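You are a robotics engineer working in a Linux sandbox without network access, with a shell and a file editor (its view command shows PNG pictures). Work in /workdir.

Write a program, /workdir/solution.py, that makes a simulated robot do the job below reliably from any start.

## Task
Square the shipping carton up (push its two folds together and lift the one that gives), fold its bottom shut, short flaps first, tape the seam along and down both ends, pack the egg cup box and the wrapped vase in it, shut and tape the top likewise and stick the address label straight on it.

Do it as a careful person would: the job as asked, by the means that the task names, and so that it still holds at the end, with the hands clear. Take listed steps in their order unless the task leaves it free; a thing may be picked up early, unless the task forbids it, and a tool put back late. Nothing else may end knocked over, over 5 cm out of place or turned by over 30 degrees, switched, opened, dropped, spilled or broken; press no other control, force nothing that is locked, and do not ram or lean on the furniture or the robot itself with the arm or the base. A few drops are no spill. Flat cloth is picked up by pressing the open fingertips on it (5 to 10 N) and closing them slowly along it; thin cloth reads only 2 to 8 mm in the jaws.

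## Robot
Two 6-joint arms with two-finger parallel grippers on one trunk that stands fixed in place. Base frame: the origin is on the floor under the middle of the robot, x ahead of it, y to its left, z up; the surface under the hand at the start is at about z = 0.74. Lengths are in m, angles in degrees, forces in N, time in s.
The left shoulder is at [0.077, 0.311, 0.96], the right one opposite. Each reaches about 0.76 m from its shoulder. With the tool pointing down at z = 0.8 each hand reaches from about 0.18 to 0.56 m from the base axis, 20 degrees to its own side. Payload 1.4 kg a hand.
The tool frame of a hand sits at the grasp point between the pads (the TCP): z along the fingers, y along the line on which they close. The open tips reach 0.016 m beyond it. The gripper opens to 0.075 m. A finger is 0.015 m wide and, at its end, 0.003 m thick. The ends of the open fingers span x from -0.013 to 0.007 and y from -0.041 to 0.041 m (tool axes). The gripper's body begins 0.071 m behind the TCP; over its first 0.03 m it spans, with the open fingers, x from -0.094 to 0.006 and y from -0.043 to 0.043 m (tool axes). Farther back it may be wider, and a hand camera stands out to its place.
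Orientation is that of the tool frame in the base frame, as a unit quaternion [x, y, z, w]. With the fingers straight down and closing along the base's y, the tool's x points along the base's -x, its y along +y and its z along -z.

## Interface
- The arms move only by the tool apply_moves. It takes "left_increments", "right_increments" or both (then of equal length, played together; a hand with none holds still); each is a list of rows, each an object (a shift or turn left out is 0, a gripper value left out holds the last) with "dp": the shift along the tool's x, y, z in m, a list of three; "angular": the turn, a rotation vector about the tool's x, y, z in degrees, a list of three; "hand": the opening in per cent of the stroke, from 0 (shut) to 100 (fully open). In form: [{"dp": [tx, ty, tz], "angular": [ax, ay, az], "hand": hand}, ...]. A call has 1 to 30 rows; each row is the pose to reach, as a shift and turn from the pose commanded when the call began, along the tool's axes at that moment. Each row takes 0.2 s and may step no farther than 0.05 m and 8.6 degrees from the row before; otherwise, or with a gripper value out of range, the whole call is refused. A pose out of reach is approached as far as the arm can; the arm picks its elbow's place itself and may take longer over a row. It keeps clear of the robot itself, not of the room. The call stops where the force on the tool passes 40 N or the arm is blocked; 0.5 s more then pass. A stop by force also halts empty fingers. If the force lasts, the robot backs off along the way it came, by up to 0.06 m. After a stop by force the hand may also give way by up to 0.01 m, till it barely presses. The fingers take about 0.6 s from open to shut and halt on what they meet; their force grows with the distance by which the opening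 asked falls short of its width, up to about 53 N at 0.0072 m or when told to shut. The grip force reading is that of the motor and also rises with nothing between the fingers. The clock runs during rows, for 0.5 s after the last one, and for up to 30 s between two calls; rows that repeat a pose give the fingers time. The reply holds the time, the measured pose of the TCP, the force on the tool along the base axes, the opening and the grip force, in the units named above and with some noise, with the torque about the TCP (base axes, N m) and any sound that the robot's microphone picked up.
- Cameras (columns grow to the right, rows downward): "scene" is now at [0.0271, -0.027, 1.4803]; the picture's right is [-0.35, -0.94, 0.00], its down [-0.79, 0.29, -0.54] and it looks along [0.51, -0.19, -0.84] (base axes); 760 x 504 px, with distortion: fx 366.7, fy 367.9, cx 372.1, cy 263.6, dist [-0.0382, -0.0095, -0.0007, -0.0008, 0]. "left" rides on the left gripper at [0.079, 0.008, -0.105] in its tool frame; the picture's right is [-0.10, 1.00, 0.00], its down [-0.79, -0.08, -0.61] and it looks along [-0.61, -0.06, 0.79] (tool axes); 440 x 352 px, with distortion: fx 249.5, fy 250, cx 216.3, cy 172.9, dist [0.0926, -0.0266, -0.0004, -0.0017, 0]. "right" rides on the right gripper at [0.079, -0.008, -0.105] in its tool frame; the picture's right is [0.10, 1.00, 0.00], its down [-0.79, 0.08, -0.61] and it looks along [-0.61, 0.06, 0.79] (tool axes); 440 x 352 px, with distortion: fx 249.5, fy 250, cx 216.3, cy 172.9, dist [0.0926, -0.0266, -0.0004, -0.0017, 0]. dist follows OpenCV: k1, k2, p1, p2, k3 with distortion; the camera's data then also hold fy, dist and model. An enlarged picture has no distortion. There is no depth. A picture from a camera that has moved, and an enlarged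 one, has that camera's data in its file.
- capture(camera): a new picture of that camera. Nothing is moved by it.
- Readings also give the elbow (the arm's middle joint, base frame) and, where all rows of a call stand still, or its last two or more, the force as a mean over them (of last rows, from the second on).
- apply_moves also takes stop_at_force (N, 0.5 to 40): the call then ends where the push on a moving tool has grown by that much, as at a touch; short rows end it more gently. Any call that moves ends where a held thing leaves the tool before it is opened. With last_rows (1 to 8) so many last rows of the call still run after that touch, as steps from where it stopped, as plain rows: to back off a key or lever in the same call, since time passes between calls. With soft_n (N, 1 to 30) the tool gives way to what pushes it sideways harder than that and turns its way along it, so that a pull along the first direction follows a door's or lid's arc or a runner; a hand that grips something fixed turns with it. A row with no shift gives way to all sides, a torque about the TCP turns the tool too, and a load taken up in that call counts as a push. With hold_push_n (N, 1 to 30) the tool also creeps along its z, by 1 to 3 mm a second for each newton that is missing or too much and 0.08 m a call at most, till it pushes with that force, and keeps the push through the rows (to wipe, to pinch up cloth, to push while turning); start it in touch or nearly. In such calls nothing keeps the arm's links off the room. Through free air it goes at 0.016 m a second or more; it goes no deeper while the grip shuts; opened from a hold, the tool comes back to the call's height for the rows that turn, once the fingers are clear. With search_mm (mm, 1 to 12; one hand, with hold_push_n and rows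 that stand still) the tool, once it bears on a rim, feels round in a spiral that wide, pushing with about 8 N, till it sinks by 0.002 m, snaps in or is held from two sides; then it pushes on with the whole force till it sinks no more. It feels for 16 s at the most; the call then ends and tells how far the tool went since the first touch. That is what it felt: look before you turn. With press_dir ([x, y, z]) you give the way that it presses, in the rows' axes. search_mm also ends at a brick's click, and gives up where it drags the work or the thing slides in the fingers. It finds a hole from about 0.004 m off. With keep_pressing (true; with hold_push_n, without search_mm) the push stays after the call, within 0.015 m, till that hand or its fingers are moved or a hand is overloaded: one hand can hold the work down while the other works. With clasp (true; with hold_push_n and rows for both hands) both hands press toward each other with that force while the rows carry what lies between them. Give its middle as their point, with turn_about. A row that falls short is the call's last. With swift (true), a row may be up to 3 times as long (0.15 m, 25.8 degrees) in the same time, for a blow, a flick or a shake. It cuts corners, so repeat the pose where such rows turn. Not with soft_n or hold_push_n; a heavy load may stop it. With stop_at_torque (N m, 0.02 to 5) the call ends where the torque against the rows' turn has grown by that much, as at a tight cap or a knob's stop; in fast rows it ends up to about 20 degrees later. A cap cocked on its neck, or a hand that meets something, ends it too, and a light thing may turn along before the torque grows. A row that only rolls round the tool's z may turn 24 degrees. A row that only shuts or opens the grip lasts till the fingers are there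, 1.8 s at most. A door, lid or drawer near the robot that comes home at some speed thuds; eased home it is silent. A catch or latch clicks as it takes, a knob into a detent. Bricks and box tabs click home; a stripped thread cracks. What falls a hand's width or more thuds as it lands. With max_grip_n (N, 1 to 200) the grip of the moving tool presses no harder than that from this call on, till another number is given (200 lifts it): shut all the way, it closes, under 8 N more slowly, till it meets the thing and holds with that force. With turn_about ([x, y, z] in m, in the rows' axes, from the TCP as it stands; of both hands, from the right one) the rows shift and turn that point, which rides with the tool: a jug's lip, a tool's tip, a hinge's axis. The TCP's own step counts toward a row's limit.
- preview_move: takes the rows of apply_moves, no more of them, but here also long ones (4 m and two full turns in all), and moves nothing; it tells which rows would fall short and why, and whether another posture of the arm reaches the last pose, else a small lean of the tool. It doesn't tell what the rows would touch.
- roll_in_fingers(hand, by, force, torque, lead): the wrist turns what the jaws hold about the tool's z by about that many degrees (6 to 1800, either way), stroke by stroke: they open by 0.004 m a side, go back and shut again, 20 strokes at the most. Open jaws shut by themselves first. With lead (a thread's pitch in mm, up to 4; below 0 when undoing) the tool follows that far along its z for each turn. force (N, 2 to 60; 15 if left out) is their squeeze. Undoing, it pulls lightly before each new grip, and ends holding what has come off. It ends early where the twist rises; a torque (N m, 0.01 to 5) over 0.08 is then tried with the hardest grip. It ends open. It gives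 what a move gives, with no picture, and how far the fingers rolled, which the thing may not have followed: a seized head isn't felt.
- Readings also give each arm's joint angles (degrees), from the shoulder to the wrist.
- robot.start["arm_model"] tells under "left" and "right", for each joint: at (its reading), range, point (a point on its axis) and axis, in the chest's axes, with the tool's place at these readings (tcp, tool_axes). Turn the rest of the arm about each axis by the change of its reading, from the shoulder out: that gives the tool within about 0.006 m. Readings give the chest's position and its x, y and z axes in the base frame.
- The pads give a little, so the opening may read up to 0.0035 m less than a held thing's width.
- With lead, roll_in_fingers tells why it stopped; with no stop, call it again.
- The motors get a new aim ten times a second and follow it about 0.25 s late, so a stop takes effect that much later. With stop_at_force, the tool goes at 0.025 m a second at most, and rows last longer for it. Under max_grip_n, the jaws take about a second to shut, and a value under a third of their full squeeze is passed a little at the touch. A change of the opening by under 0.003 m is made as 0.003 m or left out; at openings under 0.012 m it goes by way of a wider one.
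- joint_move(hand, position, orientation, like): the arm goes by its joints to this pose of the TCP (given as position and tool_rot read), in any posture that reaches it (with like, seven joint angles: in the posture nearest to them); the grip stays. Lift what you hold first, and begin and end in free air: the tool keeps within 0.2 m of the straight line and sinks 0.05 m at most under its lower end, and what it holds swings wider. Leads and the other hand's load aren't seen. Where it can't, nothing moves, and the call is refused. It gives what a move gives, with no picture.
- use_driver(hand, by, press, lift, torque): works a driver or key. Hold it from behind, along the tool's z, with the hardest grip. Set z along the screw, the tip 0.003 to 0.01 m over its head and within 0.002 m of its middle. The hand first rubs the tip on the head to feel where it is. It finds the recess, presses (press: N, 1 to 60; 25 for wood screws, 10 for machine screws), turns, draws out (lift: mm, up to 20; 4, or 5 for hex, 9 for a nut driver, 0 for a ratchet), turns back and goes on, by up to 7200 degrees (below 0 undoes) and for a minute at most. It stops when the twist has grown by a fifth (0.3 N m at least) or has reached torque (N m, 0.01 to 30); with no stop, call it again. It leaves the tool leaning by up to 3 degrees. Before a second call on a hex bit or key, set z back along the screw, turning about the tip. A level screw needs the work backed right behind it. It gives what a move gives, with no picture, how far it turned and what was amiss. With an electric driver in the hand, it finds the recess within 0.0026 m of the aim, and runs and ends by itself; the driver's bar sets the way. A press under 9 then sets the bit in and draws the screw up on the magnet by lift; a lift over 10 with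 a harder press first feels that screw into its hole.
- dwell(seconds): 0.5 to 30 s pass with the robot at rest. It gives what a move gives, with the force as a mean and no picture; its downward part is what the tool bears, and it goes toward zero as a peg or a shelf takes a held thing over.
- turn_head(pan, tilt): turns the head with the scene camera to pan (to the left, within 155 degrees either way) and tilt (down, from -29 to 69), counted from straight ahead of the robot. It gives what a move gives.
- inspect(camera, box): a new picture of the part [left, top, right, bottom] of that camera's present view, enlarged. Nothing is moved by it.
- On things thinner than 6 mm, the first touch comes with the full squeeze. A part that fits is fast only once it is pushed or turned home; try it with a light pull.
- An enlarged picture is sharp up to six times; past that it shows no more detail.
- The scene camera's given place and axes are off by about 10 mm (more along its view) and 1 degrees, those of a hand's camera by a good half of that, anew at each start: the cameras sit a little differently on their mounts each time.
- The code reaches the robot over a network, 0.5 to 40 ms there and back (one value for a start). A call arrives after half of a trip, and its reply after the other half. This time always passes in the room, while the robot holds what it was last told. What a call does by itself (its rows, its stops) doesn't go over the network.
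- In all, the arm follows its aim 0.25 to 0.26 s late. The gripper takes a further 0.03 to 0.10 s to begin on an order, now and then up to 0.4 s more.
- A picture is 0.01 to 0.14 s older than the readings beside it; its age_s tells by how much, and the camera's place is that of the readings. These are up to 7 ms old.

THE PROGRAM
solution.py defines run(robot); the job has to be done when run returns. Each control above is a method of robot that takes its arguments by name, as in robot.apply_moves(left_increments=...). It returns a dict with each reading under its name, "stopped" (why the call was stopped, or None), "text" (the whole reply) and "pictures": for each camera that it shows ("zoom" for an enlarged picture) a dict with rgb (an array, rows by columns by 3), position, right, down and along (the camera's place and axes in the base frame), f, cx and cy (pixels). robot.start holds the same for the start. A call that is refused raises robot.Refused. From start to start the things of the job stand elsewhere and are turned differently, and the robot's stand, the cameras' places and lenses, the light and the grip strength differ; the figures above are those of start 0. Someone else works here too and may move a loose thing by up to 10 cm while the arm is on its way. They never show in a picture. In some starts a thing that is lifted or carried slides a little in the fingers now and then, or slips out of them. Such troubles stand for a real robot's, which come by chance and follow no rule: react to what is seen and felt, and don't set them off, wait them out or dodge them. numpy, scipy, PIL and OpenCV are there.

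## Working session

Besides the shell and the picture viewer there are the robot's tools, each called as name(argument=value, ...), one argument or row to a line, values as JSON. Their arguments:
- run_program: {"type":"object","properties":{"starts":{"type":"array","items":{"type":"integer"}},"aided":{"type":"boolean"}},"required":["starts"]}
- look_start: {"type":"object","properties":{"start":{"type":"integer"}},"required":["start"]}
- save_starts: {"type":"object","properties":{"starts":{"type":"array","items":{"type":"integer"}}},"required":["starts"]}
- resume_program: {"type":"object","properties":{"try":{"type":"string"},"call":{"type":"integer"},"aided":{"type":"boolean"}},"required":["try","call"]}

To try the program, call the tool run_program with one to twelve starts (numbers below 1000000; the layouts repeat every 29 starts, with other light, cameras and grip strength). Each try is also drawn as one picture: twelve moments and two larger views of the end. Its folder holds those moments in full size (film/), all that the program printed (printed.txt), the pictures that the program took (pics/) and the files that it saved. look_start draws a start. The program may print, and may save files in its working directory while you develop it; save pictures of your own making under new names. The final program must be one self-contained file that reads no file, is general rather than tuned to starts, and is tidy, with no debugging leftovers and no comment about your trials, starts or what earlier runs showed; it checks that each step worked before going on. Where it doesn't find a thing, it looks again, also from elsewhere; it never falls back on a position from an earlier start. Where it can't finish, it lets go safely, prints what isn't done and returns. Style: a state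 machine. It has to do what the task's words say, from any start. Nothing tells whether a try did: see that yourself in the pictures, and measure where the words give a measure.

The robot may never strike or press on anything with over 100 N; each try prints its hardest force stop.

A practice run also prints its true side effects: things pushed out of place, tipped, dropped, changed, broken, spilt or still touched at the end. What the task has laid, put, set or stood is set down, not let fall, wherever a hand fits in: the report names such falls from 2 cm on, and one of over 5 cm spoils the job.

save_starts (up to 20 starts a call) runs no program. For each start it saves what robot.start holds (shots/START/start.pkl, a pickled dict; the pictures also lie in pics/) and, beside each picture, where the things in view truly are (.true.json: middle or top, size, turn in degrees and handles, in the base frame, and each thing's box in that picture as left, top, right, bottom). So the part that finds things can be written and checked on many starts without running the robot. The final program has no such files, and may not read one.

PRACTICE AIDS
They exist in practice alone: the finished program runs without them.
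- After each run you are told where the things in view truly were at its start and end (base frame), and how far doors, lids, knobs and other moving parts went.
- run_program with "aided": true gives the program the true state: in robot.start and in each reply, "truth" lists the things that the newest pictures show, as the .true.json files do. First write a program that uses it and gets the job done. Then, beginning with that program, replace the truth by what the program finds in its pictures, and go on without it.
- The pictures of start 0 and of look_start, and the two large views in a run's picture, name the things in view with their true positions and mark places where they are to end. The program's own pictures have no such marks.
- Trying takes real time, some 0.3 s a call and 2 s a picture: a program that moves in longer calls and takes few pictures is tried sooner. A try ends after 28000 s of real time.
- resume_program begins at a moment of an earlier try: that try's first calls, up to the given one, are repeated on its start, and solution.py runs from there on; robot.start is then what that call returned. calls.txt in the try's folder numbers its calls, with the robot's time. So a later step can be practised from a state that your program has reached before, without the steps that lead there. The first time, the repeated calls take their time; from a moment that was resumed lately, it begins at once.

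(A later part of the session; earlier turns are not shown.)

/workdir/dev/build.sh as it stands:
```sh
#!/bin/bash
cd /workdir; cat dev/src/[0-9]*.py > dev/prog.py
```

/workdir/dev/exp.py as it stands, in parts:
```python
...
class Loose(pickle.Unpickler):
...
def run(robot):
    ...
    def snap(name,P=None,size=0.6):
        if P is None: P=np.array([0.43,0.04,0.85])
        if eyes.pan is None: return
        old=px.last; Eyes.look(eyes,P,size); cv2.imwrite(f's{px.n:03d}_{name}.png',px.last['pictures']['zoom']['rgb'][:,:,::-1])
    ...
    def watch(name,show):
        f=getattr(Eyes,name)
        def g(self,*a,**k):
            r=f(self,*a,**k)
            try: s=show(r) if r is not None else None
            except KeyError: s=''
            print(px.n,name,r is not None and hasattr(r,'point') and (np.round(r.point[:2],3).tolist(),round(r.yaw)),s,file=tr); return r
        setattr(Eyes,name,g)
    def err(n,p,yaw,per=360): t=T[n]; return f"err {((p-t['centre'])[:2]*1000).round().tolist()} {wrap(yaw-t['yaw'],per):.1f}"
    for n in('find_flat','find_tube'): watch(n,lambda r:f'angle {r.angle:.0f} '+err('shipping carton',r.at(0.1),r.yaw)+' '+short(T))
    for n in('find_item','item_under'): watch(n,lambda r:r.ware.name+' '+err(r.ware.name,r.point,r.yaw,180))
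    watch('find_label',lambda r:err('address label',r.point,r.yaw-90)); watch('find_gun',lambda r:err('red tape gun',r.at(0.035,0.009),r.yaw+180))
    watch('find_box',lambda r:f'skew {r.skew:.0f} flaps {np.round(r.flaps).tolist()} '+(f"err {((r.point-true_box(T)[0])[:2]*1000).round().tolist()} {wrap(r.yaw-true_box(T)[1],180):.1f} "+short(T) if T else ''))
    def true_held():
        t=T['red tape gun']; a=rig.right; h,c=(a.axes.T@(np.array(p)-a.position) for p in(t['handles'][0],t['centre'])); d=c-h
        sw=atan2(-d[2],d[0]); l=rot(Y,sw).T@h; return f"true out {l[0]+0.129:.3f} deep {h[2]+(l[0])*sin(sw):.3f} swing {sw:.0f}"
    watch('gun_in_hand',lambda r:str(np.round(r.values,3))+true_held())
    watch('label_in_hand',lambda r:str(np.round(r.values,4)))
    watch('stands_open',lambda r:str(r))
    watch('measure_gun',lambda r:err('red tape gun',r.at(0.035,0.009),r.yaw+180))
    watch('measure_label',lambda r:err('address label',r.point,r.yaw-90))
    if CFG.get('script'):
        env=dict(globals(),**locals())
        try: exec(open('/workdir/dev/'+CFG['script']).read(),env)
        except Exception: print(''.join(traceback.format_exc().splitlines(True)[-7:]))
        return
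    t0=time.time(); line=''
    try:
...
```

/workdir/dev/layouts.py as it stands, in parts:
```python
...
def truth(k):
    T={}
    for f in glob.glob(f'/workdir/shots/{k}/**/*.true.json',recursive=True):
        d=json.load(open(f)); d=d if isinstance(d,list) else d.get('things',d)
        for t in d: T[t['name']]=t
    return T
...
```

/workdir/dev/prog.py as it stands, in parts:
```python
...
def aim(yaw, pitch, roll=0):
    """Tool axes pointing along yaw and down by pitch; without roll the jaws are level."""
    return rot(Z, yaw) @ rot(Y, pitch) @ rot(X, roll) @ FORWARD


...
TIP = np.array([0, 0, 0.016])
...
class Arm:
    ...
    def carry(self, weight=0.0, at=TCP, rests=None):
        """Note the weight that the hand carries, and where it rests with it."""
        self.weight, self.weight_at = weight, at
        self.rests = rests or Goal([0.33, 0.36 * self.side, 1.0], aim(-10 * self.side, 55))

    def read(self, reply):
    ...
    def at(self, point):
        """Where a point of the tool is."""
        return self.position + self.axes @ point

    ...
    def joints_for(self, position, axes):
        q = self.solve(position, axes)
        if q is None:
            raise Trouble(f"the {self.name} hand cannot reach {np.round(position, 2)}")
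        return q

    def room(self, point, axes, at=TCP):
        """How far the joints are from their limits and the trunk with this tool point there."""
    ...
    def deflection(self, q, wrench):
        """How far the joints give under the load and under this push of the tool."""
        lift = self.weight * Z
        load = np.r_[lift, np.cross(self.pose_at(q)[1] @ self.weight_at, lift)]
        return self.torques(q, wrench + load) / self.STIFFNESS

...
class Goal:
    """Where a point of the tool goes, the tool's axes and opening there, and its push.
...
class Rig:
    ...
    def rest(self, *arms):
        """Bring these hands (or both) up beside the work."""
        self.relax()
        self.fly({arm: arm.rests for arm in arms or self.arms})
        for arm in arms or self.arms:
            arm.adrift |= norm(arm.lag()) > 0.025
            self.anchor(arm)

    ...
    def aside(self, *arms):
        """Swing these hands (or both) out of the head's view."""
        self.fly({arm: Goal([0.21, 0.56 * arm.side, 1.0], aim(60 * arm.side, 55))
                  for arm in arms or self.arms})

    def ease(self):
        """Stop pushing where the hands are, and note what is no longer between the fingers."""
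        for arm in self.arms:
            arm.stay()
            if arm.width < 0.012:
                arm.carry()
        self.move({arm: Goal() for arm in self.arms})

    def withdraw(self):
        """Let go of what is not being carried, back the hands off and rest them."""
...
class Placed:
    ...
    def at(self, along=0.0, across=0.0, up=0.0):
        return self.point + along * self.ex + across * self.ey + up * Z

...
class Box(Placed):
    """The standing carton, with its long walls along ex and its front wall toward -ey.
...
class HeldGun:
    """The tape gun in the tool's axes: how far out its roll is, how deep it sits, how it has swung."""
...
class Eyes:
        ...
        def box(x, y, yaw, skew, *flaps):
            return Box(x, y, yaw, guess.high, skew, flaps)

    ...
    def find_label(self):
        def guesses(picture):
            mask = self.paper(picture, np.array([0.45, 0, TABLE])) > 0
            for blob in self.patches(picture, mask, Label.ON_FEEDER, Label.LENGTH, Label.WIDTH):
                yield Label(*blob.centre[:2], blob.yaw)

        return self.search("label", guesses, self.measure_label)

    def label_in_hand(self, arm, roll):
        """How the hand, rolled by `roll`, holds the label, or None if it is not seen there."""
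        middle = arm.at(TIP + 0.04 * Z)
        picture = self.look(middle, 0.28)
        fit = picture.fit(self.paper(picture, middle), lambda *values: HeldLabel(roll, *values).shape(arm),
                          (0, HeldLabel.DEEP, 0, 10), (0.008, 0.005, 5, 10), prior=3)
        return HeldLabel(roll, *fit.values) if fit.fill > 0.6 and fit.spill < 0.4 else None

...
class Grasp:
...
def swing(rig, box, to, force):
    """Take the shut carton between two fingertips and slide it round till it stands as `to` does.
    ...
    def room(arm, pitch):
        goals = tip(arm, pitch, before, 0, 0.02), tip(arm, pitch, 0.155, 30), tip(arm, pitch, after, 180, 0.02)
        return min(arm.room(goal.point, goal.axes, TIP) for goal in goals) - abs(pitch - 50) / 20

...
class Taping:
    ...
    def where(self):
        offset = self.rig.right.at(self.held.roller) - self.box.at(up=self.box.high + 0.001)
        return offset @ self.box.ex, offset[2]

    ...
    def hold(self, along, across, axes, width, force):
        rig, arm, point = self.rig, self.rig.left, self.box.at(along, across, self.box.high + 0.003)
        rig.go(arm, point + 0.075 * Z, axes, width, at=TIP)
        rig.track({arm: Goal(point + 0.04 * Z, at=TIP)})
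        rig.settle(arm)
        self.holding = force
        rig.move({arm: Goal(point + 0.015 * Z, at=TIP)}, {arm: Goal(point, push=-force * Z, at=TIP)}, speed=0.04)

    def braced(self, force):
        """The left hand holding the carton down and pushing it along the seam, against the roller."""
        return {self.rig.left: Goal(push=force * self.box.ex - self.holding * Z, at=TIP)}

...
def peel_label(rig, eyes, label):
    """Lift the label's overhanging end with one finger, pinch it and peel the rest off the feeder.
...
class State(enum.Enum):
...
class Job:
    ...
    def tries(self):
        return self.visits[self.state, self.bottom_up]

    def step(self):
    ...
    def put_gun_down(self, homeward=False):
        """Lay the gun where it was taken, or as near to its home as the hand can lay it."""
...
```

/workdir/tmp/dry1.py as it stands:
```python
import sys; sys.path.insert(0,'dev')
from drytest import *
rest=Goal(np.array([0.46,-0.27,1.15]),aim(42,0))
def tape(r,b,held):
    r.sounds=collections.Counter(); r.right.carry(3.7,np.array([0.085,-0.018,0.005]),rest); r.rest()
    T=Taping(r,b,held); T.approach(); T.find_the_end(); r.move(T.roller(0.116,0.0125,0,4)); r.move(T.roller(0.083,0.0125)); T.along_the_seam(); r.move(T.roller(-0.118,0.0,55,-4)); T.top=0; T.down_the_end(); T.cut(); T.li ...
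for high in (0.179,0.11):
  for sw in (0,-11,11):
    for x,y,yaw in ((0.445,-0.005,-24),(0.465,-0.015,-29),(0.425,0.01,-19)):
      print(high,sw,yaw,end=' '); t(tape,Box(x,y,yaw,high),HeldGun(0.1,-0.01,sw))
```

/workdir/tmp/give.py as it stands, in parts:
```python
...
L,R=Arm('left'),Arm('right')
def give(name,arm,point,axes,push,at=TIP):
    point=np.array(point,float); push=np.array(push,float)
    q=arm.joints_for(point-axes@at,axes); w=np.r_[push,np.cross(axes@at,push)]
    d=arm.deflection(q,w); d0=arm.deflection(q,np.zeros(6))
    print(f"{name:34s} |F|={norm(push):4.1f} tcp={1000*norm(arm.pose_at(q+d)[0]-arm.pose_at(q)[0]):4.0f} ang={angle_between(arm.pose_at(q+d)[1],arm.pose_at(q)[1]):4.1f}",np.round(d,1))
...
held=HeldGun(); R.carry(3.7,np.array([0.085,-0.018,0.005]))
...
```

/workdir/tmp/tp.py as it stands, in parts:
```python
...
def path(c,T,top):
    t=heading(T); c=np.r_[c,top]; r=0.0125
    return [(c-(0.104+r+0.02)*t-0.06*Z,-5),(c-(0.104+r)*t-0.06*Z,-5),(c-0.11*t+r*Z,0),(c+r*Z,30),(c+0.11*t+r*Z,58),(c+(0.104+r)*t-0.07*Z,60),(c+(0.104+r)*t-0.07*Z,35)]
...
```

```bash
cd /workdir; cat > tmp/e3.py <<'E'
import sys; sys.path.insert(0,'dev'); from ed import sub
sub('70','''        box, axes, (start, up) = self.box, aim(self.box.yaw - 62, 50), self.where()''','''        box, (start, up) = self.box, self.where()''')
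sub('70','''box.at(0.02, 0.2, box.high + 0.06), axes, 0, at=TIP)''','''box.at(0, 0.18, box.high + 0.06), aim(box.yaw - 40, 48), 0, at=TIP)''')
sub('70','''self.hold(0.04, 0.02, axes, 0, 10)''','''self.hold(0.04, 0.02, aim(box.yaw - 56, 49), 0, 10)''')
sub('70','''        box, pitch = self.box, np.interp(up, (-0.075, -0.02), (6, 0)) * (along < 0)
''','''        box, most = self.box, np.clip(self.held.values[2] + 4, 6, 12)
        pitch = np.interp(up, (-0.075, -0.02), (most, 0)) * (along < 0)
''')
sub('90','''if abs(self.held.values[2]) > 11 and''','''if not -11 < self.held.values[2] < 9 and''')
E
python3 tmp/e3.py; sh dev/build.sh; sed -i 's/(0,-11,11)/(0,-11,9)/' tmp/dry1.py; python3 tmp/dry1.py; python3 - <<'E'
import sys; sys.path.insert(0,'/workdir/tmp'); import os; os.chdir('/workdir')
exec(open('tmp/give.py').read().split("for n,p0")[0])
for h in (0.179,0.11):
    b=Box(0.445,-0.005,-24,h); give('hold',L,b.at(0.04,0.02,h),aim(-80,49),-10*Z-3.5*b.ex)
E
```

```text
0.179 0 -24 tape   []
0.179 0 -29 TROUBLE the left hand cannot reach [ 0.51 -0.01  1.01] [6, 1952]
tape   []
0.179 0 -19 tape   []
0.179 -11 -24 tape   []
0.179 -11 -29 TROUBLE the left hand cannot reach [ 0.51 -0.01  1.01] [6, 1952]
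tape   []
0.179 -11 -19 tape   []
0.179 9 -24 tape   []
0.179 9 -29 TROUBLE the left hand cannot reach [ 0.51 -0.01  1.01] [6, 1952]
tape   []
0.179 9 -19 tape   []
0.11 0 -24 tape   []
0.11 0 -29 tape   []
0.11 0 -19 tape   [(('roll', 1882, 'r'), (7, '3-'))]
0.11 -11 -24 tape   []
0.11 -11 -29 tape   []
0.11 -11 -19 tape   []
0.11 9 -24 tape   [(('roll', 1882, 'r'), (1, '3-')), (('down_the_end', 1975, 'r'), (1, '3-'))]
0.11 9 -29 tape   [(('roll', 1882, 'r'), (1, '3-')), (('down_the_end', 1975, 'r'), (1, '3-'))]
0.11 9 -19 tape   [(('roll', 1882, 'r'), (1, '3-')), (('down_the_end', 1975, 'r'), (1, '3-'))]
hold                               |F|=10.6 tcp=  80 ang=17.0 [-0.3  3.7  3.1  9.7  2.6 -0.7]
hold                               |F|=10.6 tcp=  86 ang=17.2 [-0.3  3.9  3.1  9.7  2.6 -0.7]
```

```bash
cd /workdir; python3 - <<'E'
exec(open('tmp/give.py').read().split("for n,p0")[0])
R.carry(3.7,np.array([0.085,-0.018,0.005]))
b=Box(0.445,-0.005,-24,0.11)
for sw in (0,5,9):
  held=HeldGun(0.1,-0.01,sw)
  for lean in (56,50):
    o=[]
    for pitch in (0,6,10,14):
        ax=aim(66,pitch,-lean)@held.swing.T; p=b.at(-0.115,0,0.11-0.066); q=R.joints_for(p-ax@held.roller,ax); f=7*b.ex
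        d=R.deflection(q,np.r_[f,np.cross(ax@held.roller,f)]); o.append((round(q[3]),round((q+d)[3]),round((q+d)[4])))
    print(sw,lean,o)
for bb in ((0.445,-0.005,-24),(0.465,-0.015,-29),(0.47,0,-24)):
  for h in (0.179,0.11):
    b=Box(*bb,h)
    for y in (-48,-52): give(f'{bb} {h} {y} {L.room(b.at(0.035,0.02,h+0.078),aim(b.yaw+y,49),TIP):.0f}',L,b.at(0.035,0.02,h),aim(b.yaw+y,49),-9.5*Z-3*b.ex)
E
```

```text
0 56 [(-88, -91, -21), (-72, -75, -20), (-63, -65, -20), (-54, -56, -19)]
0 50 [(-83, -86, -17), (-67, -70, -16), (-58, -61, -16), (-49, -52, -16)]
5 56 [(-95, -99, -14), (-79, -83, -14), (-70, -73, -13), (-60, -63, -13)]
5 50 [(-91, -95, -11), (-75, -79, -10), (-65, -69, -10), (-56, -60, -10)]
9 56 [(-101, -105, -9), (-85, -89, -8), (-75, -79, -8), (-66, -69, -8)]
9 50 [(-97, -102, -5), (-81, -85, -5), (-71, -76, -5), (-62, -66, -5)]
(0.445, -0.005, -24) 0.179 -48 33  |F|=10.0 tcp=  79 ang=16.3 [-0.2  3.5  3.   9.5  1.9 -0.6]
(0.445, -0.005, -24) 0.179 -52 30  |F|=10.0 tcp=  77 ang=15.9 [-0.2  3.5  2.9  9.1  2.2 -0.6]
(0.445, -0.005, -24) 0.11 -48 40   |F|=10.0 tcp=  85 ang=16.5 [-0.2  3.6  3.   9.5  1.9 -0.6]
(0.445, -0.005, -24) 0.11 -52 41   |F|=10.0 tcp=  82 ang=16.1 [-0.2  3.6  2.9  9.1  2.2 -0.6]
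(0.465, -0.015, -29) 0.179 -48 13  |F|=10.0 tcp=  78 ang=16.0 [-0.1  3.6  2.9  9.1  2.5 -0.6]
(0.465, -0.015, -29) 0.179 -52 4   |F|=10.0 tcp=  75 ang=15.7 [-0.1  3.6  2.8  8.7  2.8 -0.6]
(0.465, -0.015, -29) 0.11 -48 36   |F|=10.0 tcp=  84 ang=16.3 [-0.1  3.8  2.9  9.1  2.5 -0.6]
(0.465, -0.015, -29) 0.11 -52 32   |F|=10.0 tcp=  82 ang=15.9 [-0.1  3.8  2.9  8.7  2.8 -0.6]
(0.47, 0, -24) 0.179 -48 22        |F|=10.0 tcp=  79 ang=16.3 [-0.2  3.6  2.9  9.4  2.2 -0.6]
(0.47, 0, -24) 0.179 -52 16        |F|=10.0 tcp=  77 ang=15.9 [-0.2  3.6  2.9  9.   2.5 -0.6]
(0.47, 0, -24) 0.11 -48 42         |F|=10.0 tcp=  85 ang=16.5 [-0.2  3.7  3.   9.4  2.2 -0.6]
(0.47, 0, -24) 0.11 -52 38         |F|=10.0 tcp=  83 ang=16.1 [-0.2  3.7  2.9  9.   2.5 -0.6]
```

```bash
cd /workdir; cat > tmp/e4.py <<'E'
import sys; sys.path.insert(0,'dev'); from ed import sub
sub('70','''self.hold(0.04, 0.02, aim(box.yaw - 56, 49), 0, 10)''','''self.hold(0.035, 0.02, aim(box.yaw - 49, 49), 0, 9.5)''')
sub('70','''self.braced(-3.5)''','''self.braced(-3)''')
sub('70','''        box, most = self.box, np.clip(self.held.values[2] + 4, 6, 12)
        pitch = np.interp(up, (-0.075, -0.02), (most, 0)) * (along < 0)
''','''        box, more = self.box, np.clip(self.held.values[2] - 2, 0, 7)
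        pitch = np.interp(up, (-0.075, -0.02, 0.005), (6 + more, more, 0)) * (along < 0)
''')
E
python3 tmp/e4.py; sh dev/build.sh; python3 tmp/dry1.py
python3 - <<'E'
s=open('/workdir/dev/exp.py').read()
s=s.replace("    watch('stands_open',lambda r:str(r))\n","    watch('stands_open',lambda r:str(r)); watch('tape_depth',lambda r:str(r))\n")
s=s.replace("    watch('gun_in_hand',lambda r:str(np.round(r.values,3))+true_held())","    watch('gun_in_hand',lambda r:str(np.round(r.values,3))+(true_held() if 'red tape gun' in T else ''))")
open('/workdir/dev/exp.py','w').write(s)
E
cat dev/layouts.py; cat solution.py; python3 - <<'E'
import sys; sys.path.insert(0,'/workdir/dev')
from layouts import *
import numpy as np
for k in range(29):
    try:
        T=truth(k); o=f'{k:2d}'
        for n in('shipping carton','egg cup box','wrapped vase','address label','red tape gun'):
            t=T.get(n); o+=' | '+(f"{t['centre'][0]:.2f},{t['centre'][1]:5.2f},{t['yaw']:4.0f}" if t else ' '*15)
        print(o)
    except Exception as e: print(k,e)
E
```

```text
0.179 0 -24 tape   []
0.179 0 -29 tape   []
0.179 0 -19 tape   []
0.179 -11 -24 tape   []
0.179 -11 -29 tape   []
0.179 -11 -19 tape   []
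0.179 9 -24 tape   []
0.179 9 -29 tape   []
0.179 9 -19 tape   []
0.11 0 -24 tape   []
0.11 0 -29 tape   []
0.11 0 -19 tape   [(('roll', 1882, 'r'), (7, '3-'))]
0.11 -11 -24 tape   []
0.11 -11 -29 tape   []
0.11 -11 -19 tape   []
0.11 9 -24 tape   []
0.11 9 -29 tape   []
0.11 9 -19 tape   []
import sys,json,glob; sys.path.insert(0,'/workdir/dev')
from prog import *
def truth(k):
    T={}
    for f in glob.glob(f'/workdir/shots/{k}/**/*.true.json',recursive=True):
        d=json.load(open(f)); d=d if isinstance(d,list) else d.get('things',d)
        for t in d: T[t['name']]=t
    return T
if __name__=='__main__':
  L=Arm('left')
  for k in range(29):
    T=truth(k); out=[]
    for w in(EGG_BOX,VASE):
        t=T.get(w.name)
        if not t: out.append('   none'); continue
        c=np.array(t['centre']); best=None
        for tilt in sorted(range(-44,45,4),key=abs):
            for lam in range(0,46,5):
                for yaw in(t['yaw'],t['yaw']+180):
                    M=rot(heading(yaw),tilt)@aim(yaw,90-lam)
                    for off in(0,0.02,-0.02):
                        p=c+off*heading(yaw)+0.008*Z
                        if min(L.room(p,M),L.room(p+0.03*Z-0.03*M[:,2],M))>=4 and not best: best=(tilt,lam,off)
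            if best: break
        out.append(f"{c[0]:.2f},{c[1]:.2f} r{norm((c-L.base)[:2]):.2f} rel{wrap(t['yaw']-yaw_of(c-L.base),180):4.0f} {best}")
    f=T.get('label feeder'); i=T.get('shipping carton inside')
    print(k,' | '.join(out),'| feeder',f and (np.round(f['centre'][:2],2).tolist(),round(f['yaw'])),'flat',i and (np.round(i['top'][:2],2).tolist(),round(i['yaw'])))
import sys
sys.path.insert(0,'/workdir/dev')
def run(robot):
    import exp
    exp.run(robot)
 0 | 0.42,-0.01,-100 | 0.43, 0.18, -57 | 0.60, 0.14,   7 | 0.32,-0.35, -76 | 0.59,-0.41, 114
 1 |                 | 0.33, 0.20,  35 | 0.55, 0.22,-168 | 0.43,-0.31, -94 |                
 2 |                 | 0.46, 0.31, -47 | 0.64, 0.29, -44 | 0.46,-0.28, -66 |                
 3 | 0.38, 0.11, -62 | 0.61, 0.07, -48 | 0.53, 0.31,  -8 | 0.45,-0.25, -94 |                
 4 | 0.49, 0.05,-115 | 0.27, 0.15,  38 | 0.48, 0.30, -72 | 0.35,-0.25,-122 | 0.69,-0.30,  97
 5 | 0.41, 0.05,-106 | 0.39, 0.23, 174 | 0.55, 0.29,  92 | 0.40,-0.29, -69 |                
 6 |                 | 0.39, 0.19, 121 | 0.58, 0.26,  35 | 0.34,-0.35, -78 |                
 7 | 0.50, 0.10, -82 | 0.36, 0.28,   3 | 0.54, 0.33, -61 | 0.38,-0.28,-101 |                
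 8 | 0.50, 0.05, -82 | 0.55, 0.25,   0 | 0.70, 0.06,  71 | 0.51,-0.33, -97 |                
 9 | 0.44, 0.01, -73 | 0.36, 0.19,  15 | 0.53, 0.26,  42 | 0.46,-0.34, -78 |                
10 | 0.45, 0.06, -88 | 0.45, 0.23,-111 | 0.60, 0.26,-113 | 0.42,-0.27,-106 |                
11 | 0.30, 0.06, -13 | 0.36, 0.27,  95 | 0.60, 0.22, -48 | 0.37,-0.27,-110 |                
12 | 0.50, 0.05,-104 | 0.53, 0.28,-112 | 0.64, 0.23, -83 | 0.39,-0.26,-117 |                
13 | 0.45, 0.05, -70 | 0.41, 0.30, 102 | 0.53, 0.33,-139 | 0.43,-0.29, -88 |                
14 |                 | 0.43, 0.34,-148 | 0.58, 0.31, -15 | 0.43,-0.29, -58 |                
15 | 0.42,-0.00,-103 | 0.48, 0.16,-175 | 0.60, 0.18,  80 | 0.36,-0.32, -98 | 0.56,-0.42, 102
16 | 0.49, 0.03, -78 | 0.30, 0.18,-130 | 0.48, 0.29,  62 | 0.45,-0.35, -81 |                
17 | 0.46, 0.04, -74 | 0.38, 0.22, 103 | 0.59, 0.21,  24 | 0.45,-0.32,-109 |                
18 |                 | 0.46, 0.15,-177 | 0.61, 0.17,  83 | 0.39,-0.33, -94 |                
19 |                 | 0.41, 0.18, 115 | 0.62, 0.22,  57 | 0.37,-0.36,-108 | 0.65,-0.44,  73
20 |                 | 0.54, 0.18,-159 | 0.68, 0.14,-114 | 0.36,-0.33,-106 |                
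21 | 0.42, 0.07,-127 | 0.45, 0.31,  74 | 0.61, 0.33,  83 | 0.35,-0.27, -73 |                
22 | 0.44,-0.06,  23 | 0.51, 0.19, -20 | 0.64, 0.32, -45 | 0.48,-0.29, -92 |                
23 |                 | 0.70, 0.18, -89 | 0.36, 0.33, 170 | 0.50,-0.21, -84 |                
24 | 0.46, 0.09, -97 | 0.47, 0.29,  46 | 0.63, 0.26, -90 | 0.35,-0.27,-115 |                
25 | 0.49, 0.04,-106 | 0.48, 0.25, -19 | 0.59, 0.33, 103 | 0.41,-0.33,-103 |                
26 | 0.50, 0.15, -67 | 0.51, 0.34,  75 | 0.69, 0.34, -55 | 0.49,-0.23, -92 |                
27 | 0.44, 0.09, -99 | 0.45, 0.29, 144 | 0.60, 0.31, -64 | 0.39,-0.26, -86 |                
28 | 0.34, 0.06, -70 | 0.57, 0.19,-115 | 0.51, 0.33, -64 | 0.35,-0.26, -71 |                
```

```bash
cd /workdir; cat > dev/comp.py <<'E'
line=[]
def until(*names):
    while job.state.name not in names:
        if job.tries()>=7: raise RuntimeError('stuck '+job.state.name)
        name=job.state.name; print('==',name,px.n,file=tr); line.append(f'{name}@{px.n}'); job.step(); snap(name,None,0.7)
try:
    until('FOLD_SHORT')
    job.state=State.TAKE_GUN; until('SET_GUN'); sw=[round(job.held.values[2])]
    job.put_gun_down(homeward=True)
    job.state=State.TIDY; until('DONE')
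    print('==','LABEL',px.n,file=tr)
    for _ in range(2):
        try:
            rig.aside(rig.right); label=eyes.find_label(); rig.rest(rig.right); roll=peel_label(rig,eyes,label); break
        except Trouble as e: print(e); rig.ease(); rig.withdraw()
    rig.fly({rig.right: Goal([0.3,-0.2,1.06],aim(70,0,roll),at=TIP)})
    h=eyes.label_in_hand(rig.right,roll); print('swing',sw,'label',h and np.round(h.values,3)); snap('label',rig.right.position,0.35)
finally:
    print(' '.join(line),px.n); px.turn_head(pan=150,tilt=-20); px.capture(camera='scene')
E
echo '{"snap":{},"script":"comp.py"}' > dev/cfg.json
```

```text
(no output)
```

run_program(
  starts=[22,14,20,11],
  aided=true,
)

```text
start 22: the program ran to its end; ended at 457 s after 321 calls; force stops 0; side effects: parcel label is still touched; picture: runs/120_start22/film.png
truly, at the start (base frame, m): shipping carton middle [0.437, -0.061, 0.742], turned 23.0 degrees; egg cup box middle [0.514, 0.186, 0.763], turned -20.0 degrees; shipping carton inside top [0.456, -0.105, 0.813], turned 23.0 degrees; wrapped vase middle [0.637, 0.316, 0.762], turned -45.0 degrees; address label middle [0.481, -0.292, 0.815], turned -92.0 degrees; shipping carton left wall middle [0.41, -0.073, 0.748], turned to 2.0 degrees (shut 90.0, open 0.0); shipping carton left bottom flap middle [0.443, -0.151, 0.748], turned to 0.0 degrees (shut 90.0, open 0.0); shipping carton left top flap middle [0.377, 0.006, 0.748], turned to 0.0 degrees (shut 90.0, open 0.0); shipping carton front bottom flap middle [0.472, -0.143, 0.742], turned to 0.0 degrees (shut 90.0, open 0.0); shipping carton front top flap middle [0.403, 0.021, 0.742], turned to 0.0 degrees (shut 90.0, open 0.0); label feeder middle [0.507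, -0.293, 0.777], turned -92.0 degrees; shipping carton back top flap middle [0.532, 0.075, 0.751], turned to 0.0 degrees (shut 90.0, open 0.0); shipping carton back wall middle [0.567, -0.007, 0.751], turned to 178.0 degrees (shut 90.0, open 0.0); shipping carton back bottom flap middle [0.601, -0.089, 0.751], turned to 0.0 degrees (shut 90.0, open 0.0)
truly, at the end (base frame, m): shipping carton middle [0.325, -0.007, 0.864], turned -88.0 degrees; egg cup box middle [0.314, 0.581, 0.763], turned 40.0 degrees; shipping carton inside top [0.397, -0.004, 0.911], turned -88.0 degrees; wrapped vase middle [0.423, 0.489, 0.762], turned 40.0 degrees; address label middle [0.182, -0.144, 0.935], turned 158.0 degrees; shipping carton right bottom flap middle [0.401, -0.107, 0.949], turned to -0.0 degrees (shut 90.0, open 0.0); shipping carton front bottom flap middle [0.325, -0.007, 0.953], turned to 0.3 degrees (shut 90.0, open 0.0); shipping carton right wall middle [0.401, -0.106, 0.864], turned to 89.2 degrees (shut 90.0, open 0.0); shipping carton left bottom flap middle [0.393, 0.097, 0.949], turned to 0.2 degrees (shut 90.0, open 0.0); shipping carton right top flap middle [0.401, -0.107, 0.779], turned to -0.0 degrees (shut 90.0, open 0.0); shipping carton front top flap middle [0.325, -0.007, 0.775], turned to 0.9 degrees (shut 90.0, open 0.0); shipping carton left wall middle [0.393, 0.097, 0.864], turned to 89.2 degrees (shut 90.0, open 0.0); shipping carton back bottom flap middle [0.468, -0.003, 0.953], turned to 0.2 degrees (shut 90.0, open 0.0); shipping carton back wall middle [0.469, -0.003, 0.864], turned to 90.8 degrees (shut 90.0, open 0.0); shipping carton left top flap middle [0.393, 0.097, 0.779], turned to 0.2 degrees (shut 90.0, open 0.0); shipping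 carton back top flap middle [0.468, -0.003, 0.775], turned to 0.5 degrees (shut 90.0, open 0.0)
truly, parts that move: shipping carton left wall turns from 90 (shut) to 0 (open) degrees: 2 at the start, 2 to 135 on the way, 89.2 at the end; shipping carton left bottom flap turns from 90 (shut) to 0 (open) degrees: 0 at the start, 0 to 0.4 on the way, 0.2 at the end; shipping carton left top flap turns from 90 (shut) to 0 (open) degrees: 0 at the start, 0 to 0.4 on the way, 0.2 at the end; shipping carton front bottom flap turns from 90 (shut) to 0 (open) degrees: 0 at the start, 0 to 0.3 on the way, 0.3 at the end; shipping carton front top flap turns from 90 (shut) to 0 (open) degrees: 0 at the start, 0 to 1.4 on the way, 0.9 at the end; shipping carton back top flap turns from 90 (shut) to 0 (open) degrees: 0 at the start, 0 to 0.7 on the way, 0.5 at the end; shipping carton back wall turns from 90 (shut) to 0 (open) degrees: 178 at the start, 45 to 178 on the way, 90.8 at the end; shipping carton back bottom flap turns from 90 (shut) to 0 (open) degrees: 0 at the start, -15.5 to 0.6 on the way, 0.2 at the end
Trouble while trying to take the tape gun: the move was stopped: stopped in row 7 (right hand): the held thing left the tool; the commanded pose is now the measured one.
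  ! 318 right hand out of reach, approached as far as the arm can: row 19 (row 19: the arm would meet the robot's body; short by 0.015 m and 8.0 degrees)
  ! 319 right hand out of reach, approached as far as the arm can: row 12 (row 12: joint 4 at its end (1 is at the shoulder); short by 0.011 m and 5.0 degrees)
SURVEY@0 CLEAR@38 CLEAR@63 DRAW_IN@88 OPEN_UP@140 SQUARE@161 SQUARE@187 STAND_UP@189 TAKE_GUN@206 TAKE_GUN@222 TAKE_GUN@238 TAKE_GUN@260 TIDY@276 TIDY@294 319
    ~~~~~~~~~^^^^^^^^^^^^^^^^^^^^^^^^^^^^^^^^^^^^^^^^^^^^
  File "/workdir/dev/exp.py", line 44, in traced
    try: move(self,*legs,**k)
         ~~~~^^^^^^^^^^^^^^^^
  File "/workdir/dev/prog.py", line 360, in move
    raise Trouble(f"the {arm.name} hand is held off its way")
prog.Trouble: the right hand is held off its way

start 14: the program ran to its end; ended at 549 s after 386 calls; force stops 0; side effects: none; picture: runs/120_start14/film.png
truly, at the start (base frame, m): egg cup box middle [0.427, 0.344, 0.763], turned -148.0 degrees; shipping carton inside top [0.408, 0.143, 0.813], turned -129.0 degrees; wrapped vase middle [0.58, 0.31, 0.762], turned -15.0 degrees; address label middle [0.432, -0.286, 0.815], turned -58.0 degrees; shipping carton right wall middle [0.337, -0.019, 0.744], turned to 2.0 degrees (shut 90.0, open 0.0); shipping carton back wall middle [0.356, 0.005, 0.751], turned to 178.0 degrees (shut 90.0, open 0.0); shipping carton right bottom flap middle [0.271, 0.035, 0.744], turned to -0.0 degrees (shut 90.0, open 0.0); shipping carton back bottom flap middle [0.287, 0.061, 0.751], turned to 0.0 degrees (shut 90.0, open 0.0); shipping carton left bottom flap middle [0.398, 0.19, 0.748], turned to 0.0 degrees (shut 90.0, open 0.0); shipping carton front bottom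 flap middle [0.376, 0.169, 0.742], turned to 0.0 degrees (shut 90.0, open 0.0); shipping carton back top flap middle [0.425, -0.052, 0.751], turned to 0.0 degrees (shut 90.0, open 0.0); shipping carton left wall middle [0.464, 0.136, 0.748], turned to 2.0 degrees (shut 90.0, open 0.0); shipping carton front top flap middle [0.513, 0.057, 0.742], turned to 0.0 degrees (shut 90.0, open 0.0); label feeder middle [0.455, -0.273, 0.777], turned -58.0 degrees; shipping carton left top flap middle [0.529, 0.082, 0.748], turned to 0.0 degrees (shut 90.0, open 0.0)
truly, at the end (base frame, m): shipping carton middle [0.329, -0.004, 0.864], turned -88.0 degrees; egg cup box middle [0.311, 0.579, 0.763], turned -140.0 degrees; shipping carton inside top [0.401, -0.002, 0.911], turned -88.0 degrees; wrapped vase middle [0.418, 0.489, 0.762], turned 39.0 degrees; address label middle [0.432, -0.286, 0.815], turned -58.0 degrees; shipping carton right bottom flap middle [0.404, -0.105, 0.949], turned to 0.1 degrees (shut 90.0, open 0.0); label feeder middle [0.455, -0.273, 0.777], turned -58.0 degrees; shipping carton left bottom flap middle [0.398, 0.099, 0.949], turned to -0.0 degrees (shut 90.0, open 0.0); shipping carton right wall middle [0.404, -0.105, 0.864], turned to 88.8 degrees (shut 90.0, open 0.0); shipping carton left wall middle [0.398, 0.099, 0.864], turned to 88.8 degrees (shut 90.0, open 0.0); shipping carton right top flap middle [0.404, -0.105, 0.779], turned to 0.0 degrees (shut 90.0, open 0.0); shipping carton left top flap middle [0.398, 0.099, 0.779], turned to -0.0 degrees (shut 90.0, open 0.0); shipping carton front bottom flap middle [0.33, -0.004, 0.953], turned to 0.6 degrees (shut 90.0, open 0.0); shipping carton back bottom flap middle [0.474, -0.002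, 0.953], turned to -1.3 degrees (shut 90.0, open 0.0); shipping carton back wall middle [0.473, -0.002, 0.864], turned to 91.2 degrees (shut 90.0, open 0.0); shipping carton front top flap middle [0.33, -0.004, 0.775], turned to 1.2 degrees (shut 90.0, open 0.0)
truly, parts that move: shipping carton right wall turns from 90 (shut) to 0 (open) degrees: 2 at the start, 2 to 135 on the way, 88.8 at the end; shipping carton back wall turns from 90 (shut) to 0 (open) degrees: 178 at the start, 45 to 178 on the way, 91.2 at the end; shipping carton right bottom flap turns from 90 (shut) to 0 (open) degrees: -0 at the start, -0 to 0.1 on the way, 0.1 at the end; shipping carton back bottom flap turns from 90 (shut) to 0 (open) degrees: 0 at the start, -15.9 to 0 on the way, -1.3 at the end; shipping carton left bottom flap turns from 90 (shut) to 0 (open) degrees: 0 at the start, 0 to 0 on the way, -0 at the end; shipping carton front bottom flap turns from 90 (shut) to 0 (open) degrees: 0 at the start, 0 to 0.6 on the way, 0.6 at the end; shipping carton back top flap turns from 90 (shut) to 0 (open) degrees: 0 at the start, -0.1 to 1.5 on the way, 1.5 at the end; shipping carton left wall turns from 90 (shut) to 0 (open) degrees: 2 at the start, 2 to 135 on the way, 88.8 at the end
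SURVEY@0 CLEAR@38 CLEAR@60 DRAW_IN@78 OPEN_UP@104 SQUARE@116 DRAW_IN@118 OPEN_UP@121 SQUARE@141 SQUARE@165 STAND_UP@167 TAKE_GUN@183 TAKE_GUN@200 TAKE_GUN@217 TAKE_GUN@234 TIDY@267 TIDY@285 TIDY@303 TIDY@321 TIDY@336 TIDY@354 TIDY@369 384
Traceback (most recent call last):
  File "/workdir/dev/exp.py", line 80, in run
    try: exec(open('/workdir/dev/'+CFG['script']).read(),env)
         ~~~~^^^^^^^^^^^^^^^^^^^^^^^^^^^^^^^^^^^^^^^^^^^^^^^^
  File "<string>", line 10, in <module>
  File "<string>", line 4, in until
RuntimeError: stuck TIDY

start 20: the program ran to its end; ended at 435 s after 303 calls; force stops 0; side effects: none; picture: runs/120_start20/film.png
truly, at the start (base frame, m): egg cup box middle [0.542, 0.18, 0.763], turned -159.0 degrees; shipping carton inside top [0.429, -0.027, 0.813], turned -101.0 degrees; wrapped vase middle [0.675, 0.145, 0.762], turned -114.0 degrees; address label middle [0.356, -0.326, 0.815], turned -106.0 degrees; shipping carton back bottom flap middle [0.362, -0.157, 0.751], turned to 0.0 degrees (shut 90.0, open 0.0); label feeder middle [0.381, -0.333, 0.777], turned -106.0 degrees; shipping carton back wall middle [0.45, -0.173, 0.751], turned to 178.0 degrees (shut 90.0, open 0.0); shipping carton front bottom flap middle [0.388, -0.019, 0.742], turned to 0.0 degrees (shut 90.0, open 0.0); shipping carton left bottom flap middle [0.398, 0.009, 0.748], turned to 0.0 degrees (shut 90.0, open 0.0); shipping carton back top flap middle [0.537, -0.19, 0.751], turned to 0.0 degrees (shut 90.0, open 0.0); shipping carton left wall middle [0.481, -0.006, 0.748], turned to 2.0 degrees (shut 90.0, open 0.0); shipping carton front top flap middle [0.563, -0.052, 0.742], turned to 0.0 degrees (shut 90.0, open 0.0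); shipping carton left top flap middle [0.565, -0.022, 0.748], turned to 0.0 degrees (shut 90.0, open 0.0)
truly, at the end (base frame, m): shipping carton middle [0.323, 0.0, 0.864], turned -90.0 degrees; egg cup box middle [0.321, 0.579, 0.763], turned -139.0 degrees; shipping carton inside top [0.394, 0.0, 0.911], turned -90.0 degrees; wrapped vase middle [0.433, 0.489, 0.762], turned 40.0 degrees; address label middle [0.356, -0.326, 0.815], turned -106.0 degrees; label feeder middle [0.381, -0.333, 0.777], turned -106.0 degrees; shipping carton right bottom flap middle [0.395, -0.103, 0.949], turned to 0.0 degrees (shut 90.0, open 0.0); shipping carton left bottom flap middle [0.394, 0.101, 0.949], turned to -0.0 degrees (shut 90.0, open 0.0); shipping carton right wall middle [0.395, -0.103, 0.864], turned to 89.0 degrees (shut 90.0, open 0.0); shipping carton left wall middle [0.394, 0.101, 0.864], turned to 89.0 degrees (shut 90.0, open 0.0); shipping carton right top flap middle [0.395, -0.103, 0.779], turned to -0.0 degrees (shut 90.0, open 0.0); shipping carton left top flap middle [0.394, 0.101, 0.779], turned to -0.0 degrees (shut 90.0, open 0.0); shipping carton front bottom flap middle [0.323, 0.0, 0.953], turned to 0.6 degrees (shut 90.0, open 0.0); shipping carton back bottom flap middle [0.466, -0.001, 0.953], turned to -0.1 degrees (shut 90.0, open 0.0); shipping carton back wall middle [0.466, -0.001, 0.864], turned to 91.0 degrees (shut 90.0, open 0.0); shipping carton front top flap middle [0.324, 0.0, 0.775], turned to 1.4 degrees (shut 90.0, open 0.0)
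truly, parts that move: shipping carton back bottom flap turns from 90 (shut) to 0 (open) degrees: 0 at the start, -15.4 to 0.3 on the way, -0.1 at the end; shipping carton back wall turns from 90 (shut) to 0 (open) degrees: 178 at the start, 45 to 178 on the way, 91 at the end; shipping carton front bottom flap turns from 90 (shut) to 0 (open) degrees: 0 at the start, 0 to 0.7 on the way, 0.6 at the end; shipping carton left bottom flap turns from 90 (shut) to 0 (open) degrees: 0 at the start, 0 to 0 on the way, -0 at the end; shipping carton back top flap turns from 90 (shut) to 0 (open) degrees: 0 at the start, 0 to 1.3 on the way, 1.3 at the end; shipping carton left wall turns from 90 (shut) to 0 (open) degrees: 2 at the start, 2 to 135.1 on the way, 89 at the end; shipping carton front top flap turns from 90 (shut) to 0 (open) degrees: 0 at the start, 0 to 1.4 on the way, 1.4 at the end; shipping carton left top flap turns from 90 (shut) to 0 (open) degrees: 0 at the start, 0 to 0 on the way, -0 at the end
SURVEY@0 CLEAR@38 CLEAR@62 CLEAR@83 DRAW_IN@104 OPEN_UP@121 SQUARE@141 SQUARE@167 STAND_UP@169 TAKE_GUN@185 TAKE_GUN@202 TAKE_GUN@219 TAKE_GUN@235 TAKE_GUN@251 TAKE_GUN@268 TAKE_GUN@285 301
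Traceback (most recent call last):
  File "/workdir/dev/exp.py", line 80, in run
    try: exec(open('/workdir/dev/'+CFG['script']).read(),env)
         ~~~~^^^^^^^^^^^^^^^^^^^^^^^^^^^^^^^^^^^^^^^^^^^^^^^^
  File "<string>", line 8, in <module>
  File "<string>", line 4, in until
RuntimeError: stuck TAKE_GUN

start 11: the program ran to its end; ended at 191 s after 163 calls; force stops 0; side effects: none; picture: runs/120_start11/film.png
truly, at the start (base frame, m): shipping carton middle [0.301, 0.059, 0.742], turned -13.0 degrees; egg cup box middle [0.359, 0.269, 0.763], turned 95.0 degrees; shipping carton inside top [0.29, 0.013, 0.813], turned -13.0 degrees; wrapped vase middle [0.599, 0.219, 0.762], turned -48.0 degrees; address label middle [0.368, -0.273, 0.815], turned -110.0 degrees; shipping carton left bottom flap middle [0.252, -0.016, 0.748], turned to 0.0 degrees (shut 90.0, open 0.0); shipping carton front bottom flap middle [0.28, -0.027, 0.742], turned to 0.0 degrees (shut 90.0, open 0.0); shipping carton left wall middle [0.271, 0.066, 0.748], turned to 2.0 degrees (shut 90.0, open 0.0); shipping carton back bottom flap middle [0.416, -0.059, 0.751], turned to 0.0 degrees (shut 90.0, open 0.0); shipping carton left top flap middle [0.291, 0.149, 0.748], turned to 0.0 degrees (shut 90.0, open 0.0); shipping carton back wall middle [0.437, 0.027, 0.751], turned to 178.0 degrees (shut 90.0, open 0.0); shipping carton front top flap middle [0.321, 0.146, 0.742], turned to 0.0 degrees (shut 90.0, open 0.0); shipping carton back top flap middle [0.457, 0.113, 0.751], turned to 0.0 degrees (shut 90.0, open 0.0); label feeder middle [0.393, -0.282, 0.777], turned -110.0 degrees
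truly, at the end (base frame, m): shipping carton middle [0.301, 0.059, 0.742], turned -13.0 degrees; egg cup box middle [0.316, 0.583, 0.763], turned -141.0 degrees; shipping carton inside top [0.29, 0.013, 0.813], turned -13.0 degrees; wrapped vase middle [0.423, 0.491, 0.762], turned 40.0 degrees; address label middle [0.368, -0.273, 0.815], turned -110.0 degrees; label feeder middle [0.393, -0.282, 0.777], turned -110.0 degrees; shipping carton left top flap middle [0.291, 0.149, 0.748], turned to 0.0 degrees (shut 90.0, open 0.0); shipping carton front top flap middle [0.321, 0.146, 0.742], turned to 0.0 degrees (shut 90.0, open 0.0); shipping carton back top flap middle [0.457, 0.113, 0.751], turned to 0.0 degrees (shut 90.0, open 0.0); red tape gun middle [0.628, -0.342, 0.769], turned 63.0 degrees; shipping carton left wall middle [0.271, 0.066, 0.748], turned to 2.0 degrees (shut 90.0, open 0.0); shipping carton back bottom flap middle [0.416, -0.059, 0.751], turned to 0.0 degrees (shut 90.0, open 0.0); shipping carton right bottom flap middle [0.447, -0.063, 0.744], turned to -0.0 degrees (shut 90.0, open 0.0); shipping carton front bottom flap middle [0.28, -0.027, 0.742], turned to 0.0 degrees (shut 90.0, open 0.0); shipping carton left bottom flap middle [0.252, -0.016, 0.748], turned to 0.0 degrees (shut 90.0, open 0.0); shipping carton back wall middle [0.437, 0.027, 0.751], turned to 178.0 degrees (shut 90.0, open 0.0)
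truly, parts that move: shipping carton left bottom flap turns from 90 (shut) to 0 (open) degrees: 0 at the start, 0 to 0 on the way, 0 at the end; shipping carton front bottom flap turns from 90 (shut) to 0 (open) degrees: 0 at the start, 0 to 0 on the way, 0 at the end; shipping carton left wall turns from 90 (shut) to 0 (open) degrees: 2 at the start, 2 to 2 on the way, 2 at the end; shipping carton back bottom flap turns from 90 (shut) to 0 (open) degrees: 0 at the start, 0 to 0 on the way, 0 at the end; shipping carton left top flap turns from 90 (shut) to 0 (open) degrees: 0 at the start, 0 to 0 on the way, 0 at the end; shipping carton back wall turns from 90 (shut) to 0 (open) degrees: 178 at the start, 178 to 178 on the way, 178 at the end; shipping carton front top flap turns from 90 (shut) to 0 (open) degrees: 0 at the start, 0 to 0 on the way, 0 at the end; shipping carton back top flap turns from 90 (shut) to 0 (open) degrees: 0 at the start, 0 to 0 on the way, 0 at the end
Trouble while trying to move the wares out of the way: the egg cup box is not where it was laid.
Trouble while trying to move the wares out of the way: the wrapped vase is not where it was laid.
Trouble while trying to move the wares out of the way: the wrapped vase is no longer there.
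Trouble while trying to move the wares out of the way: the wrapped vase is no longer there.
Trouble while trying to move the wares out of the way: the wrapped vase is no longer there.
Trouble while trying to move the wares out of the way: the wrapped vase is no longer there.
SURVEY@0 CLEAR@38 CLEAR@65 CLEAR@87 CLEAR@114 CLEAR@125 CLEAR@137 CLEAR@149 161
Traceback (most recent call last):
  File "/workdir/dev/exp.py", line 80, in run
    try: exec(open('/workdir/dev/'+CFG['script']).read(),env)
         ~~~~^^^^^^^^^^^^^^^^^^^^^^^^^^^^^^^^^^^^^^^^^^^^^^^^
  File "<string>", line 7, in <module>
  File "<string>", line 4, in until
RuntimeError: stuck CLEAR
```

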